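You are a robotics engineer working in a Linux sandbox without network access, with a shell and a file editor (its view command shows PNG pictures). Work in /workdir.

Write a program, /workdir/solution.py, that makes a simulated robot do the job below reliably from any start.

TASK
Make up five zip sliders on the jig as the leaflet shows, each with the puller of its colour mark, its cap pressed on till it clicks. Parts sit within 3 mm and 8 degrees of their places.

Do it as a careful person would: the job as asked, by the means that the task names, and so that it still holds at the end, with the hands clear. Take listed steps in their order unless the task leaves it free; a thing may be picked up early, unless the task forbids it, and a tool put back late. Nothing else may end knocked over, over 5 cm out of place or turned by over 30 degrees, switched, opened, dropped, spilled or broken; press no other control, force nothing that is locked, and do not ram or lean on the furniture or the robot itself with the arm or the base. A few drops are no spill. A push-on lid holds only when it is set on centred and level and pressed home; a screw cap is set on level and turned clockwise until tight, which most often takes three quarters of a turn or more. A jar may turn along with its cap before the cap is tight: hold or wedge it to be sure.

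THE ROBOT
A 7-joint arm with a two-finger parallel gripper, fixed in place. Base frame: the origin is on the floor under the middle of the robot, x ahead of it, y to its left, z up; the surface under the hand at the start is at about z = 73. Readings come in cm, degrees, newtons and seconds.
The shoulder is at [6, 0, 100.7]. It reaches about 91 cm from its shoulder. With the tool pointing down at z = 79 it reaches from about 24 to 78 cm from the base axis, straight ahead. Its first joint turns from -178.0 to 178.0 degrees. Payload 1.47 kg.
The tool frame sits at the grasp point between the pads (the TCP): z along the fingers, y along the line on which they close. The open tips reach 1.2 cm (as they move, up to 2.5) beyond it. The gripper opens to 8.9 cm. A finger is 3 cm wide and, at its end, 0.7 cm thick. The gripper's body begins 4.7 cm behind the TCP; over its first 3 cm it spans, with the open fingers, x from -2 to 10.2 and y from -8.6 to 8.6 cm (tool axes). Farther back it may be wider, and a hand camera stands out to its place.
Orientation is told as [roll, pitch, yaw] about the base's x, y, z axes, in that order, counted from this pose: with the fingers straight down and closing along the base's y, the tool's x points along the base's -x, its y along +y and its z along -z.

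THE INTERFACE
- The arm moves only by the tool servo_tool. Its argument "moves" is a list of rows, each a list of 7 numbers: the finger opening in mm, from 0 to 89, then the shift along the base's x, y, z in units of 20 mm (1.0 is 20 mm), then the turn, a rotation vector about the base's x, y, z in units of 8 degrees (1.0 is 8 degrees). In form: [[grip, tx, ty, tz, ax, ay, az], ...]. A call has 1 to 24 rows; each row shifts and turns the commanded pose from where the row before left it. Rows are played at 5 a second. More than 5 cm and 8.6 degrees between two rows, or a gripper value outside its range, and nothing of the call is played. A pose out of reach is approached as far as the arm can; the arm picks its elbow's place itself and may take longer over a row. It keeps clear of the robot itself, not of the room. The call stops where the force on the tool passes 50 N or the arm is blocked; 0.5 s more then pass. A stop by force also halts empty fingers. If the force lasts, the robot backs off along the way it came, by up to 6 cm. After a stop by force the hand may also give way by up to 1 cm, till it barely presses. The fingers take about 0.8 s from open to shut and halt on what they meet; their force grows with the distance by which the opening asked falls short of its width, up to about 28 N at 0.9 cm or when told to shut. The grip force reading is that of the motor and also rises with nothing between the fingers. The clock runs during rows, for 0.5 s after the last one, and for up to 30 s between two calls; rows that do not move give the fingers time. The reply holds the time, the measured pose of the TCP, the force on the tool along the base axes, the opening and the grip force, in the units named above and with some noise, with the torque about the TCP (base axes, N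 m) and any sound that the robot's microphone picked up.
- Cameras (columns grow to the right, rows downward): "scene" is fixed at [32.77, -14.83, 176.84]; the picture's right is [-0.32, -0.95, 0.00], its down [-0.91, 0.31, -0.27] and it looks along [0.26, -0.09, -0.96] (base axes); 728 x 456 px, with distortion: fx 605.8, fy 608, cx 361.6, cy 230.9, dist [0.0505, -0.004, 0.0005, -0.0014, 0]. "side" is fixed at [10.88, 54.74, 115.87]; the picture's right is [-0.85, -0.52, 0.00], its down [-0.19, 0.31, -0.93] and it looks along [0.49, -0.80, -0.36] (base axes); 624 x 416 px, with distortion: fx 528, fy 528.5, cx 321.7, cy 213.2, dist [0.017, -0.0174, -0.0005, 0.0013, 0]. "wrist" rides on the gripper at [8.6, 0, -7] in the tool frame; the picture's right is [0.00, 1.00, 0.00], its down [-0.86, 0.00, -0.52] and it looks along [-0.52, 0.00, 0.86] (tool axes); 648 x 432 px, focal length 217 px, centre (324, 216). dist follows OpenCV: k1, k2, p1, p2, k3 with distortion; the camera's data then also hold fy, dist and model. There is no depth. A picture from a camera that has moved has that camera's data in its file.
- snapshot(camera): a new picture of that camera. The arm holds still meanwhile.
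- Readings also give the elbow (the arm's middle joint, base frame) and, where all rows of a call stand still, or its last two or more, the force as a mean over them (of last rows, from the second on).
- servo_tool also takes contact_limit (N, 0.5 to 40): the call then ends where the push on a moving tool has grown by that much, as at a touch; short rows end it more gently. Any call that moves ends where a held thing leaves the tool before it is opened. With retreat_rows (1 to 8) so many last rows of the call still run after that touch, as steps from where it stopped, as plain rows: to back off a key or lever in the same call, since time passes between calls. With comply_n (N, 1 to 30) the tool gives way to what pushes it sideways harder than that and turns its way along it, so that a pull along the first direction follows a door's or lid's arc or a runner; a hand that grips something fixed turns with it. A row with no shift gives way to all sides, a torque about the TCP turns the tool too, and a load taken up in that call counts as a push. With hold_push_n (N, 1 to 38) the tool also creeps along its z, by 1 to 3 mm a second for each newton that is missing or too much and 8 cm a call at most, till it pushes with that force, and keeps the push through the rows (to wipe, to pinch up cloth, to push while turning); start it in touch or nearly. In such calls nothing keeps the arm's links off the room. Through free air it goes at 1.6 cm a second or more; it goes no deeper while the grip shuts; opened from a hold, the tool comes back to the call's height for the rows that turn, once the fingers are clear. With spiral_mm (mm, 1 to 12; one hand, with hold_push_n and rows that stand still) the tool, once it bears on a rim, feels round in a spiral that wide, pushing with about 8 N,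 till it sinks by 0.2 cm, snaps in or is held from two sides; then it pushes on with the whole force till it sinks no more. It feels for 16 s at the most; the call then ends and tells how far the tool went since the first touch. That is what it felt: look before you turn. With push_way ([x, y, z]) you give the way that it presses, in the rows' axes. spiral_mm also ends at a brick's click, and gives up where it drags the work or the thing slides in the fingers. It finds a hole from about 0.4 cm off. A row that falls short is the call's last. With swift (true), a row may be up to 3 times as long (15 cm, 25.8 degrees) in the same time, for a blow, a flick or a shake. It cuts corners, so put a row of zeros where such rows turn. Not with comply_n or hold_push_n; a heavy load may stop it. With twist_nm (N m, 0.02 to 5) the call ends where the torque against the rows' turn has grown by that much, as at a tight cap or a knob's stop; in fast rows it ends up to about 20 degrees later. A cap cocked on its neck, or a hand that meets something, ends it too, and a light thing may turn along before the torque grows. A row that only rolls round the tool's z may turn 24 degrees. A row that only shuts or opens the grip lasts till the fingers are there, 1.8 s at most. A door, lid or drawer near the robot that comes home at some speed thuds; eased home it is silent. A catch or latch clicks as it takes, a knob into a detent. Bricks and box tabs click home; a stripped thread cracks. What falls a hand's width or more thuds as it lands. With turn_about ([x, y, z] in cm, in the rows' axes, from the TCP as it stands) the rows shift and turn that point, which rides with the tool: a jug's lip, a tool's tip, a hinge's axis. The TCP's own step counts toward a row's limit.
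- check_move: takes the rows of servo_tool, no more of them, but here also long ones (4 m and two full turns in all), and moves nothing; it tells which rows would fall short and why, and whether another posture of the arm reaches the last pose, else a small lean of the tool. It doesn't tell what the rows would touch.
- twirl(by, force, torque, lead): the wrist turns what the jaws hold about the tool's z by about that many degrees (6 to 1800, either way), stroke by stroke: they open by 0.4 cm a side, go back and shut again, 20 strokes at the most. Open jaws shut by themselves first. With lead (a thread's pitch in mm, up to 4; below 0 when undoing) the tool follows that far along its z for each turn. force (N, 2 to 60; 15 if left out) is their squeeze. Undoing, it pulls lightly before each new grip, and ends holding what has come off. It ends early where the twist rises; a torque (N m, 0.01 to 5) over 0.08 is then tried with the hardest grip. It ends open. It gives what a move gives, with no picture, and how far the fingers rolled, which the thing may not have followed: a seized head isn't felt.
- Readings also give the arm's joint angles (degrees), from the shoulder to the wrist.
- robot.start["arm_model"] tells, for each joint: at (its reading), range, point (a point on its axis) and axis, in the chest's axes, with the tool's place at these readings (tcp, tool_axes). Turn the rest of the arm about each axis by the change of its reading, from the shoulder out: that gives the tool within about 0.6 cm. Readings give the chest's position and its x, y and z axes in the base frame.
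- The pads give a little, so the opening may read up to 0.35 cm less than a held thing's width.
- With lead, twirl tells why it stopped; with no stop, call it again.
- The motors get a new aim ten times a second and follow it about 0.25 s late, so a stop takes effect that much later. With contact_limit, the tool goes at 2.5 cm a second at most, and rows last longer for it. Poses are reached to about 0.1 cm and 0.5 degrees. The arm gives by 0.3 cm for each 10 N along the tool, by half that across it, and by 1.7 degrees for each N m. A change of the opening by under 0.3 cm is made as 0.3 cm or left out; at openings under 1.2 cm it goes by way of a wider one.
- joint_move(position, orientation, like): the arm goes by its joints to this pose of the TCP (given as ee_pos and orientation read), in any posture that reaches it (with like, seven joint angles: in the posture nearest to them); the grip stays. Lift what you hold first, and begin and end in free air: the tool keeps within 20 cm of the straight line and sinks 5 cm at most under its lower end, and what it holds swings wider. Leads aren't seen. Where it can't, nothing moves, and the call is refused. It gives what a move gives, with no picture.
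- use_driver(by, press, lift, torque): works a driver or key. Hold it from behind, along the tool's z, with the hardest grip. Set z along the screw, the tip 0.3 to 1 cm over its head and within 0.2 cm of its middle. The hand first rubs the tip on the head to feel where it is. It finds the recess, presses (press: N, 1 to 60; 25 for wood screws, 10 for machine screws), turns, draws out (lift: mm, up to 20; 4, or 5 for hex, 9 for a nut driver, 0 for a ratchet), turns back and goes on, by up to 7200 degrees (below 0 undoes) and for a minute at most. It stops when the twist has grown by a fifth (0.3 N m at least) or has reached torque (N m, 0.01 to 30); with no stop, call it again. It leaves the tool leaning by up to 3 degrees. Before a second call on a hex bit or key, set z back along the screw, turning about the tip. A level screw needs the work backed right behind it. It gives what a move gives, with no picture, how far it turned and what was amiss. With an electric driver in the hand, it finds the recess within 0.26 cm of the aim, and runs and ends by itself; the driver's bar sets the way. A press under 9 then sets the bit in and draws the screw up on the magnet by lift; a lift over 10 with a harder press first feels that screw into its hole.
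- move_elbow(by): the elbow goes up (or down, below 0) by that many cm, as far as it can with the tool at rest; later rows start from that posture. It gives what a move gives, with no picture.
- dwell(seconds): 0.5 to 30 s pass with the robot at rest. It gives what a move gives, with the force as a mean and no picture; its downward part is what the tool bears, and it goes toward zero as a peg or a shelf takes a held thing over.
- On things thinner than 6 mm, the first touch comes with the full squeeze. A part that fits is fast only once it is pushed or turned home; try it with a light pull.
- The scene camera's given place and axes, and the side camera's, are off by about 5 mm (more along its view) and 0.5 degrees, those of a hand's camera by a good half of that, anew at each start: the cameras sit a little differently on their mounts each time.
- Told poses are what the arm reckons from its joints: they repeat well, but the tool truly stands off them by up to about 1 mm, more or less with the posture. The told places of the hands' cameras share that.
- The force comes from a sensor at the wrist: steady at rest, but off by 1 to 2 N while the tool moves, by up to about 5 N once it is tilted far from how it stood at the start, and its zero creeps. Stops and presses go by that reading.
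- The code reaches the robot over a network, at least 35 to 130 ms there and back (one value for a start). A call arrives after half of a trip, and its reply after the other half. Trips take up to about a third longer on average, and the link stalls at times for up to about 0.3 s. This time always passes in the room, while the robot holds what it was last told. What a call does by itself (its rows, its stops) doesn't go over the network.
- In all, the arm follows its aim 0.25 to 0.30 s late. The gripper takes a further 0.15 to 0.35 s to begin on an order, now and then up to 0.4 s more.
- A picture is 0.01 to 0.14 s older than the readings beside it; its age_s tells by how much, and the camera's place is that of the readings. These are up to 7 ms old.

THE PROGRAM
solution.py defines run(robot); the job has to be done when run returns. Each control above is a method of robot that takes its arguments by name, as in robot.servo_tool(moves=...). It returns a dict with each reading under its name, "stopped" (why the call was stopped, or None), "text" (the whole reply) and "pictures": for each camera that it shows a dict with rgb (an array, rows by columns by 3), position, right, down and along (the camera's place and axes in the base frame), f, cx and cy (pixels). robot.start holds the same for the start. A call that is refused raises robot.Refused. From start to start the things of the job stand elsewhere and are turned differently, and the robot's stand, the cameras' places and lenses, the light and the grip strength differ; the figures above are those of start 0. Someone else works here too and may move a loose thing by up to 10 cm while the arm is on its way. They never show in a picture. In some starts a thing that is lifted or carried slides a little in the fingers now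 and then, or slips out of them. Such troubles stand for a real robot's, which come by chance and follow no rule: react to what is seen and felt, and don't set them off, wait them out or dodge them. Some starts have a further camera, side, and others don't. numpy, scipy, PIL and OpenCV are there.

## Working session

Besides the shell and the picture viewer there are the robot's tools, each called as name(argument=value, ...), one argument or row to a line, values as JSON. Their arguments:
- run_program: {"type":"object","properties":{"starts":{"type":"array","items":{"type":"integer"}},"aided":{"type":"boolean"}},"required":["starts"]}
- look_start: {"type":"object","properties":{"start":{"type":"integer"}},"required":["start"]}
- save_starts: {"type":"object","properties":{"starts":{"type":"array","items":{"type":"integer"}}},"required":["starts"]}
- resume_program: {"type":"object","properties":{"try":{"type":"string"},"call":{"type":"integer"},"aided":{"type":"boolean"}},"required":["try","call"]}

Start 0 reads:
t: 0.0
ee_pos: [28.42, -23.63, 100.23]
orientation: [0.0, 0.1, 0.1]
contact_force: [0.0, 0.0, 0.0]
moment: [0.0, 0.0, 0.0]
opening: 8.87
grip_force: 0.1
joint angles: [-46.5, -29.6, 0.0, 138.7, 0.0, 71.0, 133.5]
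elbow: [-0.79, 7.21, 128.78]
chest position: [0.01, 0.01, 100.7]
chest axes: [[1.0, 0.0, 0.0], [0.0, 1.0, 0.0], [0.0, 0.0, 1.0]]
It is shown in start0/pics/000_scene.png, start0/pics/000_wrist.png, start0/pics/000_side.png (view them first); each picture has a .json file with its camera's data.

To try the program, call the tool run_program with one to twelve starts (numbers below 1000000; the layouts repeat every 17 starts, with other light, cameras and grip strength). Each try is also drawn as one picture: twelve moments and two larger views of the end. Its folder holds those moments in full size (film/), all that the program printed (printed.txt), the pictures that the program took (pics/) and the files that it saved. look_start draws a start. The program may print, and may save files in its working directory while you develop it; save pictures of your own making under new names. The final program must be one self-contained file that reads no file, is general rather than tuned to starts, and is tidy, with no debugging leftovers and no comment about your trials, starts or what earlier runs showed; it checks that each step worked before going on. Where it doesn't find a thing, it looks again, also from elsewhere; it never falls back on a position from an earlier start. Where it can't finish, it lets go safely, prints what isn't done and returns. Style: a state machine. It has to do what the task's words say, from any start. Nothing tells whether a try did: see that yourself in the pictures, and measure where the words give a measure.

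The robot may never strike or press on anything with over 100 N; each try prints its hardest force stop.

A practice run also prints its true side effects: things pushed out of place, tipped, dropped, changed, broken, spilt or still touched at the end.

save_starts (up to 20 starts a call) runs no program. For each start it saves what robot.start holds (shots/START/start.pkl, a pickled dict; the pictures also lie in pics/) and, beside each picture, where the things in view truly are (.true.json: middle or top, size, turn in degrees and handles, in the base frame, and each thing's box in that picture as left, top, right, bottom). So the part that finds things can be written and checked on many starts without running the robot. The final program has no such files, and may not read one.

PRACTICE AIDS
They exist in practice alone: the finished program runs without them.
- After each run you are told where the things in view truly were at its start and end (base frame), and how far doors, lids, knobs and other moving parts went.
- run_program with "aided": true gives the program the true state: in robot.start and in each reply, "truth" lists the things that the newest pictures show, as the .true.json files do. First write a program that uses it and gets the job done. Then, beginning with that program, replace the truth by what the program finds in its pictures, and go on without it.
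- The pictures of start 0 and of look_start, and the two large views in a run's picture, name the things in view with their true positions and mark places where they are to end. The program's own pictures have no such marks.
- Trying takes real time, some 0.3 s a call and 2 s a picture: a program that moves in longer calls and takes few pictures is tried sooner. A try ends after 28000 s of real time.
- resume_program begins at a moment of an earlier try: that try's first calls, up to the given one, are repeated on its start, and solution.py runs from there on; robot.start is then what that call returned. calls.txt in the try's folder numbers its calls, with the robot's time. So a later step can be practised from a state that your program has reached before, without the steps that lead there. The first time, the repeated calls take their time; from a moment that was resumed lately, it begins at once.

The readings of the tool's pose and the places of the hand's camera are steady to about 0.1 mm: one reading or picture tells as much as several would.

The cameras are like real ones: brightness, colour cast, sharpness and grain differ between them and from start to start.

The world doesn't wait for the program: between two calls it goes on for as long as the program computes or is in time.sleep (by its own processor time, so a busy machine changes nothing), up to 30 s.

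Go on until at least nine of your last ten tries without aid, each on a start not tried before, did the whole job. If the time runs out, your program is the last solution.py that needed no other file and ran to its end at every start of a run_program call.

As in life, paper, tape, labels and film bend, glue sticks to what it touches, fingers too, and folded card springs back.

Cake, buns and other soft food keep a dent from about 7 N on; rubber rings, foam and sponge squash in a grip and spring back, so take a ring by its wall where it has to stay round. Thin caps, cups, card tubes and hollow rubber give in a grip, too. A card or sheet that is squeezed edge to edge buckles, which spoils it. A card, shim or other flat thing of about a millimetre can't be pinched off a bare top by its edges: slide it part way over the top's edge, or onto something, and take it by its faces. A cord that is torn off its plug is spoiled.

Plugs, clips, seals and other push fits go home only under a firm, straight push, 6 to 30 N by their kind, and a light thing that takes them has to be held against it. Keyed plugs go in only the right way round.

```bash
cd /workdir; ls -laR . | head -50; cat start0/pics/*.json; nproc; free -g; python3 -c "import sys,cv2,scipy,numpy;print(sys.version,cv2.__version__,scipy.__version__,numpy.__version__)"
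```

```text
.:
total 16
drwxr-xr-x  4 agent agent 4096 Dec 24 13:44 .
drwxr-xr-x 22 root  root  4096 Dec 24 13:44 ..
drwxr-xr-x  2 agent agent 4096 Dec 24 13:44 pics
drwxr-xr-x  3 agent agent 4096 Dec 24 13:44 start0

./pics:
total 8
drwxr-xr-x 2 agent agent 4096 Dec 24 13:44 .
drwxr-xr-x 4 agent agent 4096 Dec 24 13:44 ..

./start0:
total 12
drwxr-xr-x 3 agent agent 4096 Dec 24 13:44 .
drwxr-xr-x 4 agent agent 4096 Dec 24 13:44 ..
drwxr-xr-x 2 agent agent 4096 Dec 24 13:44 pics

./start0/pics:
total 1116
drwxr-xr-x 2 agent agent   4096 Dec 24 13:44 .
drwxr-xr-x 3 agent agent   4096 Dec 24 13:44 ..
-rw-r--r-- 1 agent agent    273 Jan  1  1970 000_scene.json
-rw-r--r-- 1 agent agent 434681 Jan  1  1970 000_scene.png
-rw-r--r-- 1 agent agent    272 Jan  1  1970 000_side.json
-rw-r--r-- 1 agent agent 355801 Jan  1  1970 000_side.png
-rw-r--r-- 1 agent agent    195 Jan  1  1970 000_wrist.json
-rw-r--r-- 1 agent agent 324257 Jan  1  1970 000_wrist.png
{"position": [32.77, -14.83, 176.84], "right": [-0.3181, -0.9481, 0.0], "down": [-0.9121, 0.306, -0.273], "along": [0.2588, -0.0868, -0.962], "f": 605.8, "cx": 361.6, "cy": 230.9, "fy": 608.0, "dist": [0.0505, -0.004, 0.0005, -0.0014, 0], "model": "radial", "age_s": 0.092}{"position": [10.88, 54.74, 115.87], "right": [-0.8536, -0.521, 0.0], "down": [-0.1892, 0.31, -0.9317], "along": [0.4854, -0.7953, -0.3632], "f": 528.0, "cx": 321.7, "cy": 213.2, "fy": 528.5, "dist": [0.017, -0.0174, -0.0005, 0.0013, 0], "model": "radial", "age_s": 0.088}{"position": [19.79, -23.6, 107.22], "right": [0.0002, 1.0, -0.0001], "down": [0.8563, -0.0001, 0.5166], "along": [0.5166, -0.0001, -0.8563], "f": 216.7, "cx": 324.0, "cy": 216.0, "age_s": 0.103}2
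               total        used        free      shared  buff/cache   available
Mem:               3           0           3           0           0           3
Swap:              0           0           0
3.13.15 (main, Aug  5 2026, 12:25:43) [GCC 15.3.0] 4.12.0 1.16.1 2.3.5
```

View /workdir/start0/pics/000_scene.png

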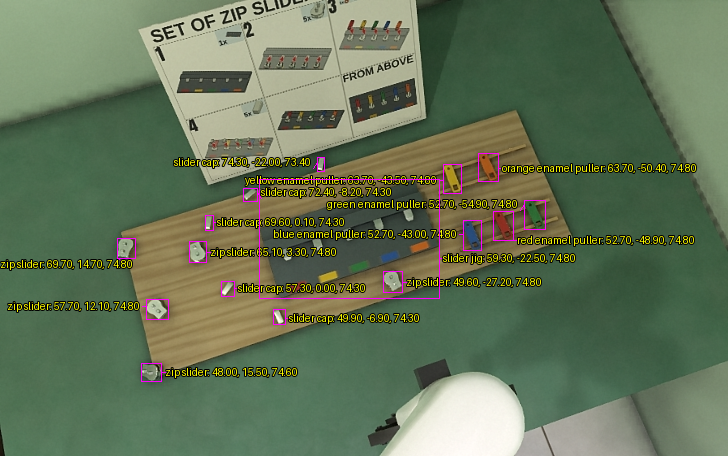

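View /workdir/start0/pics/000_wrist.png

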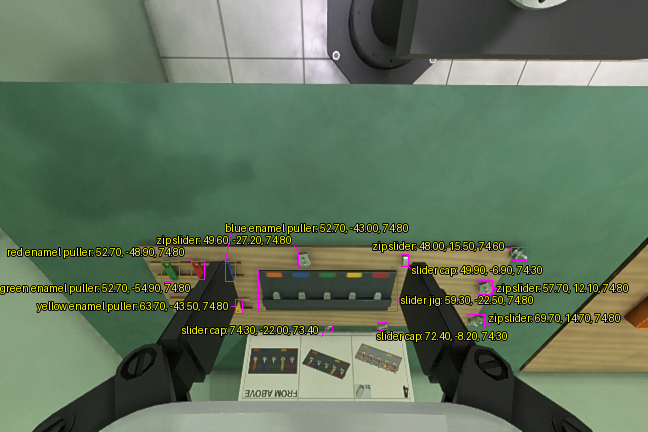

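View /workdir/start0/pics/000_side.png

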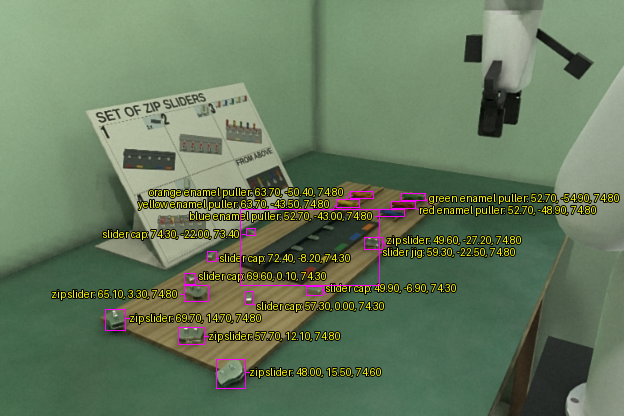

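save_starts(
  starts=[0,1,2,3,4,5,6,7,8,9,10,11,12,13,14,15,16],
)

```text
shots/0: start.pkl, pics/000_scene.true.json, pics/000_wrist.true.json, pics/000_side.true.json
shots/1: start.pkl, pics/000_scene.true.json, pics/000_wrist.true.json, pics/000_side.true.json
shots/2: start.pkl, pics/000_scene.true.json, pics/000_wrist.true.json, pics/000_side.true.json
shots/3: start.pkl, pics/000_scene.true.json, pics/000_wrist.true.json, pics/000_side.true.json
shots/4: start.pkl, pics/000_scene.true.json, pics/000_wrist.true.json, pics/000_side.true.json
shots/5: start.pkl, pics/000_scene.true.json, pics/000_wrist.true.json, pics/000_side.true.json
shots/6: start.pkl, pics/000_scene.true.json, pics/000_wrist.true.json, pics/000_side.true.json
shots/7: start.pkl, pics/000_scene.true.json, pics/000_wrist.true.json, pics/000_side.true.json
shots/8: start.pkl, pics/000_scene.true.json, pics/000_wrist.true.json, pics/000_side.true.json
shots/9: start.pkl, pics/000_scene.true.json, pics/000_wrist.true.json, pics/000_side.true.json
shots/10: start.pkl, pics/000_scene.true.json, pics/000_wrist.true.json, pics/000_side.true.json
shots/11: start.pkl, pics/000_scene.true.json, pics/000_wrist.true.json, pics/000_side.true.json
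shots/12: start.pkl, pics/000_scene.true.json, pics/000_wrist.true.json, pics/000_side.true.json
shots/13: start.pkl, pics/000_scene.true.json, pics/000_wrist.true.json, pics/000_side.true.json
shots/14: start.pkl, pics/000_scene.true.json, pics/000_wrist.true.json, pics/000_side.true.json
shots/15: start.pkl, pics/000_scene.true.json, pics/000_wrist.true.json, pics/000_side.true.json
shots/16: start.pkl, pics/000_scene.true.json, pics/000_wrist.true.json, pics/000_side.true.json
```

```bash
cd /workdir; ls shots/0 shots/0/pics; cat shots/0/pics/000_scene.true.json; echo; python3 -c "
import pickle
d=pickle.load(open('shots/0/start.pkl','rb'))
for k,v in d.items():
    if k!='pictures': print(k,':',v)
for k,v in d['pictures'].items():
    print(k,{a:(b if a!='rgb' else b.shape) for a,b in v.items()})
"
```

```text
shots/0:
pics
start.pkl

shots/0/pics:
000_scene.json
000_scene.png
000_scene.true.json
000_side.json
000_side.png
000_side.true.json
000_wrist.json
000_wrist.png
000_wrist.true.json
{"time_s": 0.0, "things": [{"name": "zip slider", "centre": [65.1, 3.3, 74.8], "size": [2.5, 3.2, 1.8], "yaw": -85.0, "tilt": 0, "foot_top_z": [73.9, 75.7], "box": [189, 241, 206, 262]}, {"name": "red enamel puller", "centre": [52.7, -48.9, 74.8], "size": [1.6, 5.3, 0.4], "yaw": -87.0, "tilt": 0, "foot_top_z": [74.6, 75.0], "box": [493, 211, 513, 240]}, {"name": "zip slider", "centre": [48.0, 15.5, 74.6], "size": [2.5, 3.2, 1.8], "yaw": -29.0, "tilt": 27, "foot_top_z": [72.9, 76.4], "box": [141, 363, 161, 381]}, {"name": "yellow enamel puller", "centre": [63.7, -43.5, 74.8], "size": [1.6, 5.3, 0.4], "yaw": -91.0, "tilt": 0, "foot_top_z": [74.6, 75.0], "box": [443, 164, 461, 193]}, {"name": "zip slider", "centre": [69.7, 14.7, 74.8], "size": [2.5, 3.2, 1.8], "yaw": 62.0, "tilt": 0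, "foot_top_z": [73.9, 75.7], "box": [117, 238, 135, 258]}, {"name": "green enamel puller", "centre": [52.7, -54.9, 74.8], "size": [1.6, 5.3, 0.4], "yaw": -88.0, "tilt": 0, "foot_top_z": [74.6, 75.0], "box": [524, 200, 545, 229]}, {"name": "zip slider", "centre": [49.6, -27.2, 74.8], "size": [2.5, 3.2, 1.8], "yaw": 101.0, "tilt": 0, "foot_top_z": [73.9, 75.7], "box": [383, 271, 402, 292]}, {"name": "blue enamel puller", "centre": [52.7, -43.0, 74.8], "size": [1.6, 5.3, 0.4], "yaw": -90.0, "tilt": 0, "foot_top_z": [74.6, 75.0], "box": [463, 220, 481, 250]}, {"name": "zip slider", "centre": [57.7, 12.1, 74.8], "size": [2.5, 3.2, 1.8], "yaw": 120.0, "tilt": 0, "foot_top_z": [73.9, 75.7], "box": [146, 299, 168, 319]}, {"name": "orange enamel puller", "centre": [63.7, -50.4, 74.8], "size": [1.6, 5.3, 0.4], "yaw": -88.0, "tilt": 0, "foot_top_z": [74.6, 75.0], "box": [478, 153, 498, 181]}, {"name": "slider cap", "centre": [72.4, -8.2, 74.3], "size": [1.0, 2.4, 0.9], "yaw": -156.0, "tilt": 0, "foot_top_z": [73.9, 74.8], "box": [243, 188, 257, 201]}, {"name": "slider cap", "centre": [69.6, 0.1, 74.3], "size": [1.0, 2.4, 0.9], "yaw": -112.0, "tilt": 0, "foot_top_z": [73.9, 74.8], "box": [205, 215, 213, 230]}, {"name": "slider cap", "centre": [57.3, 0.0, 74.3], "size": [1.0, 2.4, 0.9], "yaw": 38.0, "tilt": 0, "foot_top_z": [73.9, 74.8], "box": [221, 281, 234, 296]}, {"name": "slider cap", "centre": [74.3, -22.0, 73.4], "size": [1.0, 2.4, 0.9], "yaw": 64.0, "tilt": 0, "foot_top_z": [73.0, 73.9], "box": [317, 157, 324, 171]}, {"name": "slider cap", "centre": [49.9, -6.9, 74.3], "size": [1.0, 2.4, 0.9], "yaw": 97.0, "tilt": 0, "foot_top_z": [73.9, 74.8], "box": [273, 309, 285, 324]}, {"name": "slider jig", "centre": [59.3, -22.5, 74.8], "size": [29.0, 13.0, 1.8], "yaw": -90.0, "tilt":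 0, "foot_top_z": [73.9, 75.7], "box": [259, 179, 439, 298]}]}
stopped : None
text : t: 0.0
ee_pos: [28.42, -23.63, 100.23]
orientation: [0.0, 0.1, 0.1]
contact_force: [0.0, 0.0, 0.0]
moment: [0.0, 0.0, 0.0]
opening: 8.87
grip_force: 0.1
joint angles: [-46.5, -29.6, 0.0, 138.7, 0.0, 71.0, 133.5]
elbow: [-0.79, 7.21, 128.78]
chest position: [0.01, 0.01, 100.7]
chest axes: [[1.0, 0.0, 0.0], [0.0, 1.0, 0.0], [0.0, 0.0, 1.0]]
t : 0.0
ee_pos : [28.42, -23.63, 100.23]
orientation : [0.0, 0.1, 0.1]
contact_force : [0.0, 0.0, 0.0]
moment : [0.0, 0.0, 0.0]
opening : 8.87
grip_force : 0.1
joint angles : [-46.5, -29.6, 0.0, 138.7, 0.0, 71.0, 133.5]
elbow : [-0.79, 7.21, 128.78]
chest position : [0.01, 0.01, 100.7]
chest axes : [[1.0, 0.0, 0.0], [0.0, 1.0, 0.0], [0.0, 0.0, 1.0]]
arm_model : {'at': [-46.47, -29.64, -0.01, 138.67, -0.04, 71.01, 133.46], 'range': [[-175.0, 175.0], [-116.0, 118.0], [-175.0, 175.0], [-3.0, 181.0], [-175.0, 175.0], [-95.0, 178.0], [-175.0, 175.0]], 'point': [[6.0, 0.0, 0.0], [6.0, 0.0, 0.0], [-3.98, 10.51, 25.47], [-0.84, 7.2, 28.06], [23.2, -18.11, 24.22], [23.2, -18.11, 24.22], [28.43, -23.62, 14.52]], 'axis': [[0.0, 0.0, 1.0], [0.725, 0.6887, 0.0], [-0.3406, 0.3586, 0.8692], [0.7251, 0.6886, 0.0001], [0.651, -0.6855, -0.3261], [0.725, 0.6888, -0.0006], [-0.0009, 0.0, -1.0]], 'slides': [False, False, False, False, False, False, False], 'tcp': [28.41, -23.62, -0.46], 'tool_axes': [[-1.0, -0.0012, 0.0009], [-0.0012, 1.0, 0.0], [-0.0009, 0.0, -1.0]]}
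scene {'position': array([ 32.77, -14.83, 176.84]), 'right': array([-0.3181, -0.9481,  0.    ]), 'down': array([-0.9121,  0.306 , -0.273 ]), 'along': array([ 0.2588, -0.0868, -0.962 ]), 'f': 605.8, 'cx': 361.6, 'cy': 230.9, 'fy': 608.0, 'dist': array([ 0.0505, -0.004 ,  0.0005, -0.0014,  0.    ]), 'model': 'radial', 'age_s': 0.092, 'rgb': (456, 728, 3)}
wrist {'position': array([ 19.79, -23.6 , 107.22]), 'right': array([ 2.e-04,  1.e+00, -1.e-04]), 'down': array([ 8.563e-01, -1.000e-04,  5.166e-01]), 'along': array([ 5.166e-01, -1.000e-04, -8.563e-01]), 'f': 216.7, 'cx': 324.0, 'cy': 216.0, 'age_s': 0.103, 'rgb': (432, 648, 3)}
side {'position': array([ 10.88,  54.74, 115.87]), 'right': array([-0.8536, -0.521 ,  0.    ]), 'down': array([-0.1892,  0.31  , -0.9317]), 'along': array([ 0.4854, -0.7953, -0.3632]), 'f': 528.0, 'cx': 321.7, 'cy': 213.2, 'fy': 528.5, 'dist': array([ 0.017 , -0.0174, -0.0005,  0.0013,  0.    ]), 'model': 'radial', 'age_s': 0.088, 'rgb': (416, 624, 3)}
```

```bash
cd /workdir; mkdir -p v; python3 -c "
import pickle,cv2,numpy as np
ims=[]
for s in range(17):
    d=pickle.load(open(f'shots/{s}/start.pkl','rb'))
    print(s,list(d['pictures']),d['ee_pos'],d['orientation'],[ (p['rgb'].shape,p['f']) for p in d['pictures'].values()], d['pictures']['scene']['position'])
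    ims.append(cv2.resize(d['pictures']['scene']['rgb'][:,:,::-1],(728,456)))
for k in range(0,17,6):
    g=ims[k:k+6]
    while len(g)<6: g.append(np.zeros_like(g[0]))
    cv2.imwrite(f'v/scenes{k}.png',np.vstack([np.hstack(g[i:i+2]) for i in (0,2,4)]))
"
```

```text
0 ['scene', 'wrist', 'side'] [28.42, -23.63, 100.23] [0.0, 0.1, 0.1] [((456, 728, 3), 605.8), ((432, 648, 3), 216.7), ((416, 624, 3), 528.0)] [ 32.77 -14.83 176.84]
1 ['scene', 'wrist', 'side'] [42.33, 5.18, 107.24] [0.1, 0.0, 0.1] [((456, 728, 3), 605.8), ((432, 648, 3), 216.7), ((416, 624, 3), 513.3)] [ 25.16  17.44 208.13]
2 ['scene', 'wrist', 'side'] [42.44, -16.26, 107.89] [0.0, 0.0, 0.0] [((456, 728, 3), 605.8), ((432, 648, 3), 216.7), ((416, 624, 3), 539.4)] [ 14.26 -27.4  204.53]
3 ['scene', 'wrist', 'side'] [43.23, -21.05, 100.78] [0.0, 0.0, 0.0] [((456, 728, 3), 605.8), ((432, 648, 3), 216.7), ((416, 624, 3), 498.4)] [  4.86 -21.1  205.47]
4 ['scene', 'wrist', 'side'] [44.51, -29.47, 105.06] [0.0, 0.0, 0.0] [((456, 728, 3), 455.5), ((432, 648, 3), 216.7), ((416, 624, 3), 529.4)] [ 34.18  16.53 172.77]
5 ['scene', 'wrist', 'side'] [33.33, -40.92, 99.51] [0.0, 0.0, 0.0] [((456, 728, 3), 457.0), ((432, 648, 3), 216.7), ((416, 624, 3), 564.1)] [ 35.62   1.89 175.59]
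6 ['scene', 'wrist', 'side'] [25.0, -31.51, 102.65] [0.0, 0.0, 0.0] [((456, 728, 3), 522.0), ((432, 648, 3), 216.7), ((416, 624, 3), 560.5)] [ 36.94 -18.73 176.33]
7 ['scene', 'wrist', 'side'] [43.94, -30.35, 104.0] [-0.1, 0.0, 0.0] [((456, 728, 3), 491.3), ((432, 648, 3), 216.7), ((416, 624, 3), 518.5)] [ 63.73 -15.14 176.97]
8 ['scene', 'wrist', 'side'] [44.26, -13.65, 99.94] [0.0, 0.0, 0.1] [((456, 728, 3), 537.4), ((432, 648, 3), 216.7), ((416, 624, 3), 564.1)] [ 58.22  -6.34 178.05]
9 ['scene', 'wrist', 'side'] [31.95, -34.69, 102.03] [0.1, 0.0, 0.0] [((456, 728, 3), 605.8), ((432, 648, 3), 216.7), ((416, 624, 3), 564.1)] [ 24.14 -13.86 173.9 ]
10 ['scene', 'wrist', 'side'] [42.46, -20.04, 103.0] [0.0, 0.0, 0.0] [((456, 728, 3), 470.2), ((432, 648, 3), 216.7), ((416, 624, 3), 564.1)] [ 26.64  21.37 172.42]
11 ['scene', 'wrist', 'side'] [44.35, -29.71, 101.03] [-0.1, 0.0, 0.0] [((456, 728, 3), 555.3), ((432, 648, 3), 216.7), ((416, 624, 3), 527.8)] [ 22.33   5.99 172.29]
12 ['scene', 'wrist', 'side'] [29.7, -25.83, 101.14] [0.0, 0.1, 0.2] [((456, 728, 3), 513.1), ((432, 648, 3), 216.7), ((416, 624, 3), 491.4)] [ 36.55 -14.64 175.37]
13 ['scene', 'wrist', 'side'] [46.06, -4.75, 106.79] [0.0, 0.0, 0.1] [((456, 728, 3), 472.4), ((432, 648, 3), 216.7), ((416, 624, 3), 539.0)] [ 73.35  11.53 173.63]
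14 ['scene', 'wrist', 'side'] [49.19, -20.72, 99.52] [0.0, 0.0, 0.1] [((456, 728, 3), 597.8), ((432, 648, 3), 216.7), ((416, 624, 3), 564.1)] [ 36.13 -14.79 175.73]
15 ['scene', 'wrist', 'side'] [44.1, 14.07, 101.58] [0.1, 0.0, 0.0] [((456, 728, 3), 508.6), ((432, 648, 3), 216.7), ((416, 624, 3), 564.1)] [ 40.92   2.02 177.47]
16 ['scene', 'wrist', 'side'] [40.25, -28.73, 100.15] [0.0, 0.0, 0.0] [((456, 728, 3), 564.4), ((432, 648, 3), 216.7), ((416, 624, 3), 564.1)] [ 35.61 -27.13 174.77]
```

View /workdir/v/scenes0.png

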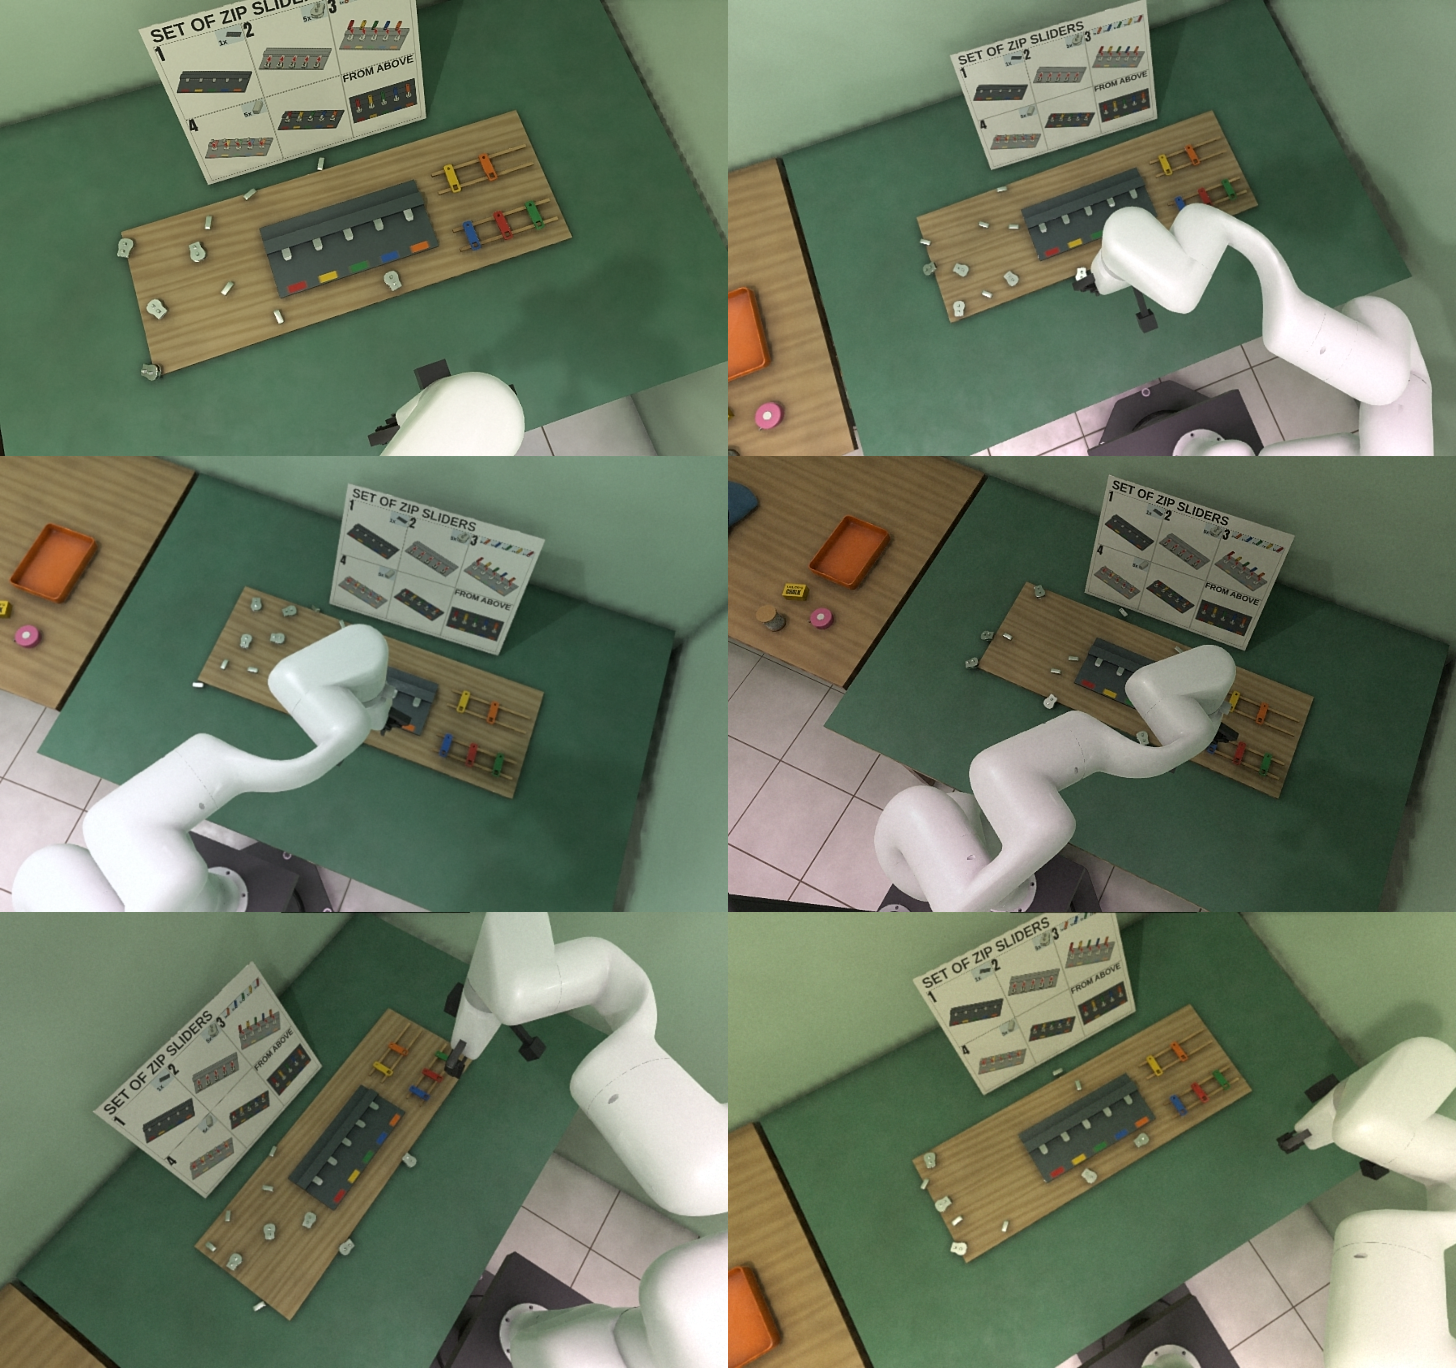

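View /workdir/v/scenes6.png

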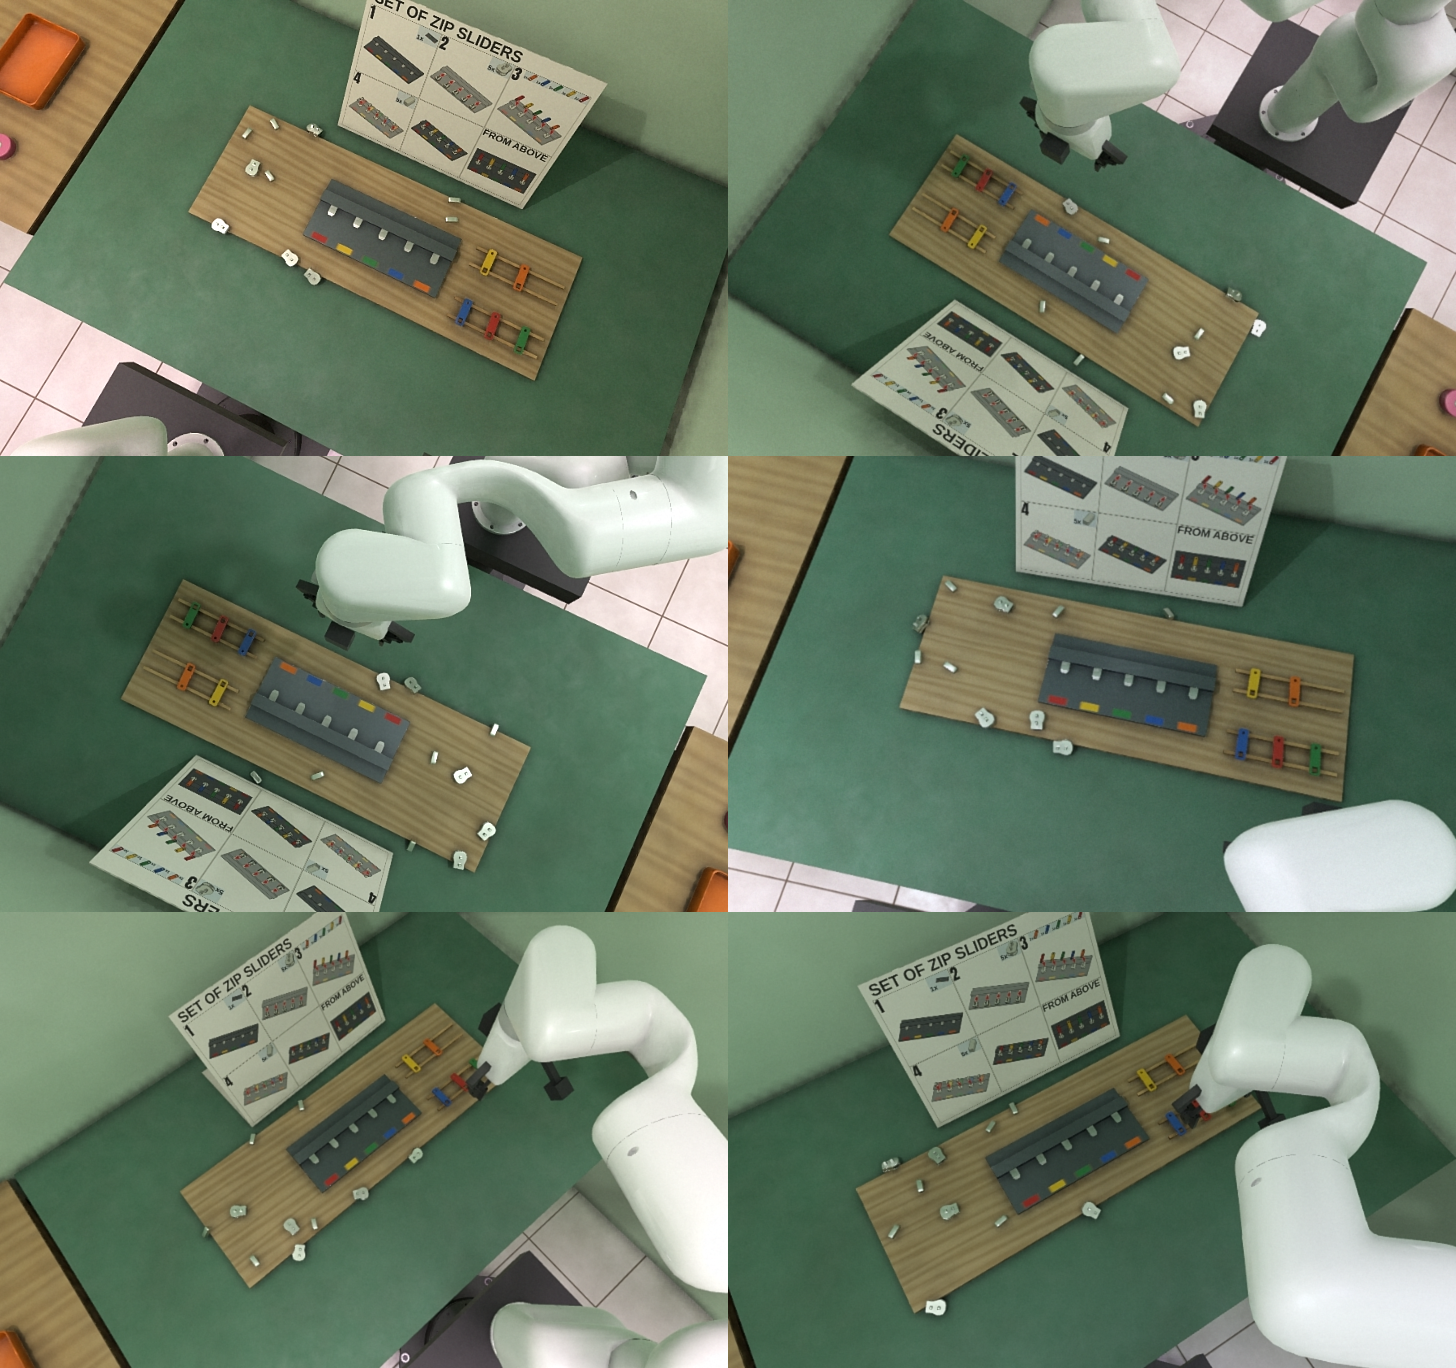

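View /workdir/v/scenes12.png

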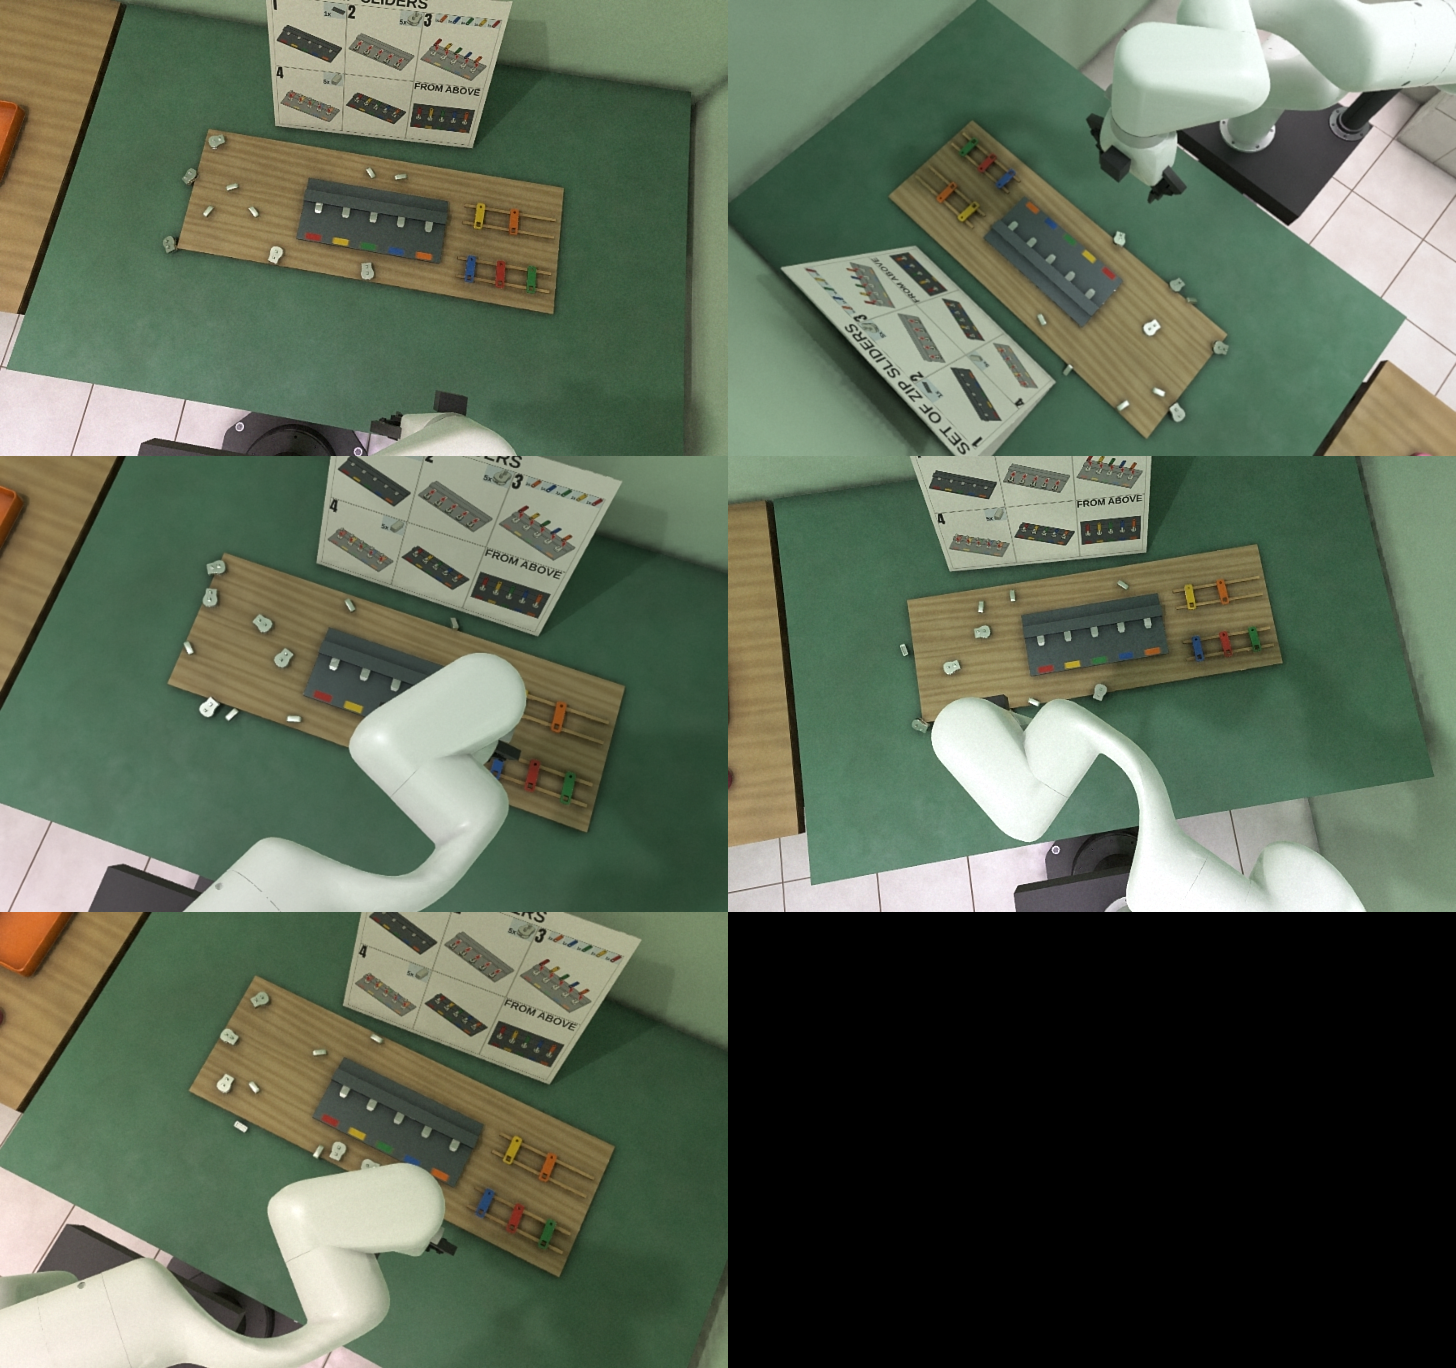

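```bash
cd /workdir; cat > tr.py <<'E'
import json,glob
def truth(s):
    T={}
    for c in ('scene','wrist','side'):
        for t in json.load(open(f'shots/{s}/pics/000_{c}.true.json'))['things']:
            T[(t['name'],tuple(t['centre']))]=t
    return list(T.values())
if __name__=='__main__':
  for s in range(17):
    T=truth(s)
    print('---',s,len(T))
    for nm in ('jig','zip','cap','puller'):
        L=[t for t in T if nm in t['name']]
        print(' ',nm,L[0]['size'],' '.join((t['name'][:3] if nm=='puller' else '')+'(%.0f,%.0f,%.1f|%.0f%s)'%(*t['centre'],t['yaw'],(' T%d'%t['tilt'] if t['tilt'] else '')) for t in L))
    print('  other',[(t['name'],t['centre'],t['size']) for t in T if not any(n in t['name'] for n in ('jig','zip','cap','puller'))])
E
python3 tr.py
```

```text
--- 0 16
  jig [29.0, 13.0, 1.8] (59,-22,74.8|-90)
  zip [2.5, 3.2, 1.8] (65,3,74.8|-85) (48,16,74.6|-29 T27) (70,15,74.8|62) (50,-27,74.8|101) (58,12,74.8|120)
  cap [1.0, 2.4, 0.9] (72,-8,74.3|-156) (70,0,74.3|-112) (57,0,74.3|38) (74,-22,73.4|64) (50,-7,74.3|97)
  puller [1.6, 5.3, 0.4] red(53,-49,74.8|-87) yel(64,-44,74.8|-91) gre(53,-55,74.8|-88) blu(53,-43,74.8|-90) ora(64,-50,74.8|-88)
  other []
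--- 1 16
  jig [29.0, 13.0, 1.8] (64,2,74.8|-90)
  zip [2.5, 3.2, 1.8] (62,34,74.8|-44) (65,41,74.5|-176 T27) (51,9,74.6|-108 T29) (56,24,74.8|-66) (54,37,74.8|72)
  cap [1.0, 2.4, 0.9] (68,20,74.3|-24) (71,40,74.3|144) (55,30,74.3|135) (77,19,74.3|172) (70,26,74.3|-37)
  puller [1.6, 5.3, 0.4] red(58,-24,74.8|-87) yel(69,-18,74.8|-91) gre(58,-30,74.8|-88) blu(58,-18,74.8|-90) ora(69,-25,74.8|-88)
  other []
--- 2 16
  jig [29.0, 13.0, 1.8] (59,-12,74.8|-90)
  zip [2.5, 3.2, 1.8] (70,12,74.8|39) (60,18,74.8|99) (69,20,74.8|-68) (46,-14,74.6|41 T31) (63,12,74.8|13)
  cap [1.0, 2.4, 0.9] (72,-1,74.3|134) (46,24,73.5|-163 T90) (52,21,74.3|-90) (74,7,74.1|122 T47) (54,14,74.3|8)
  puller [1.6, 5.3, 0.4] red(53,-39,74.8|-87) yel(64,-34,74.8|-91) gre(53,-45,74.8|-88) blu(53,-33,74.8|-90) ora(64,-40,74.8|-88)
  other []
--- 3 16
  jig [29.0, 13.0, 1.8] (59,-8,74.8|-90)
  zip [2.5, 3.2, 1.8] (47,31,74.4|34 T18) (55,32,74.3|-167 T17) (71,25,74.8|-46) (47,-13,74.8|131) (46,10,74.5|-106 T24)
  cap [1.0, 2.4, 0.9] (75,4,73.4|153 T180) (57,27,74.3|175) (58,10,74.3|-161) (71,-12,74.3|-21) (54,12,74.3|13)
  puller [1.6, 5.3, 0.4] red(53,-34,74.8|-87) yel(64,-28,74.8|-91) gre(53,-40,74.8|-88) blu(53,-28,74.8|-90) ora(64,-35,74.8|-88)
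  other []
--- 4 16
  jig [29.0, 13.0, 1.8] (59,-12,74.8|-90)
  zip [2.5, 3.2, 1.8] (46,7,74.4|166 T27) (64,22,74.8|5) (56,7,74.8|13) (46,-17,74.3|-94 T18) (62,14,74.8|43)
  cap [1.0, 2.4, 0.9] (68,6,74.3|115) (54,26,73.4|156) (70,23,74.3|-93) (72,-1,74.3|-165) (71,16,74.3|-146)
  puller [1.6, 5.3, 0.4] red(53,-39,74.8|-87) yel(64,-34,74.8|-91) gre(53,-45,74.8|-88) blu(53,-33,74.8|-90) ora(64,-40,74.8|-88)
  other []
--- 5 15Traceback (most recent call last):
  File "/workdir/tr.py", line 14, in <module>
    print(' ',nm,L[0]['size'],' '.join((t['name'][:3] if nm=='puller' else '')+'(%.0f,%.0f,%.1f|%.0f%s)'%(*t['centre'],t['yaw'],(' T%d'%t['tilt'] if t['tilt'] else '')) for t in L))
                 ~^^^
IndexError: list index out of range
```

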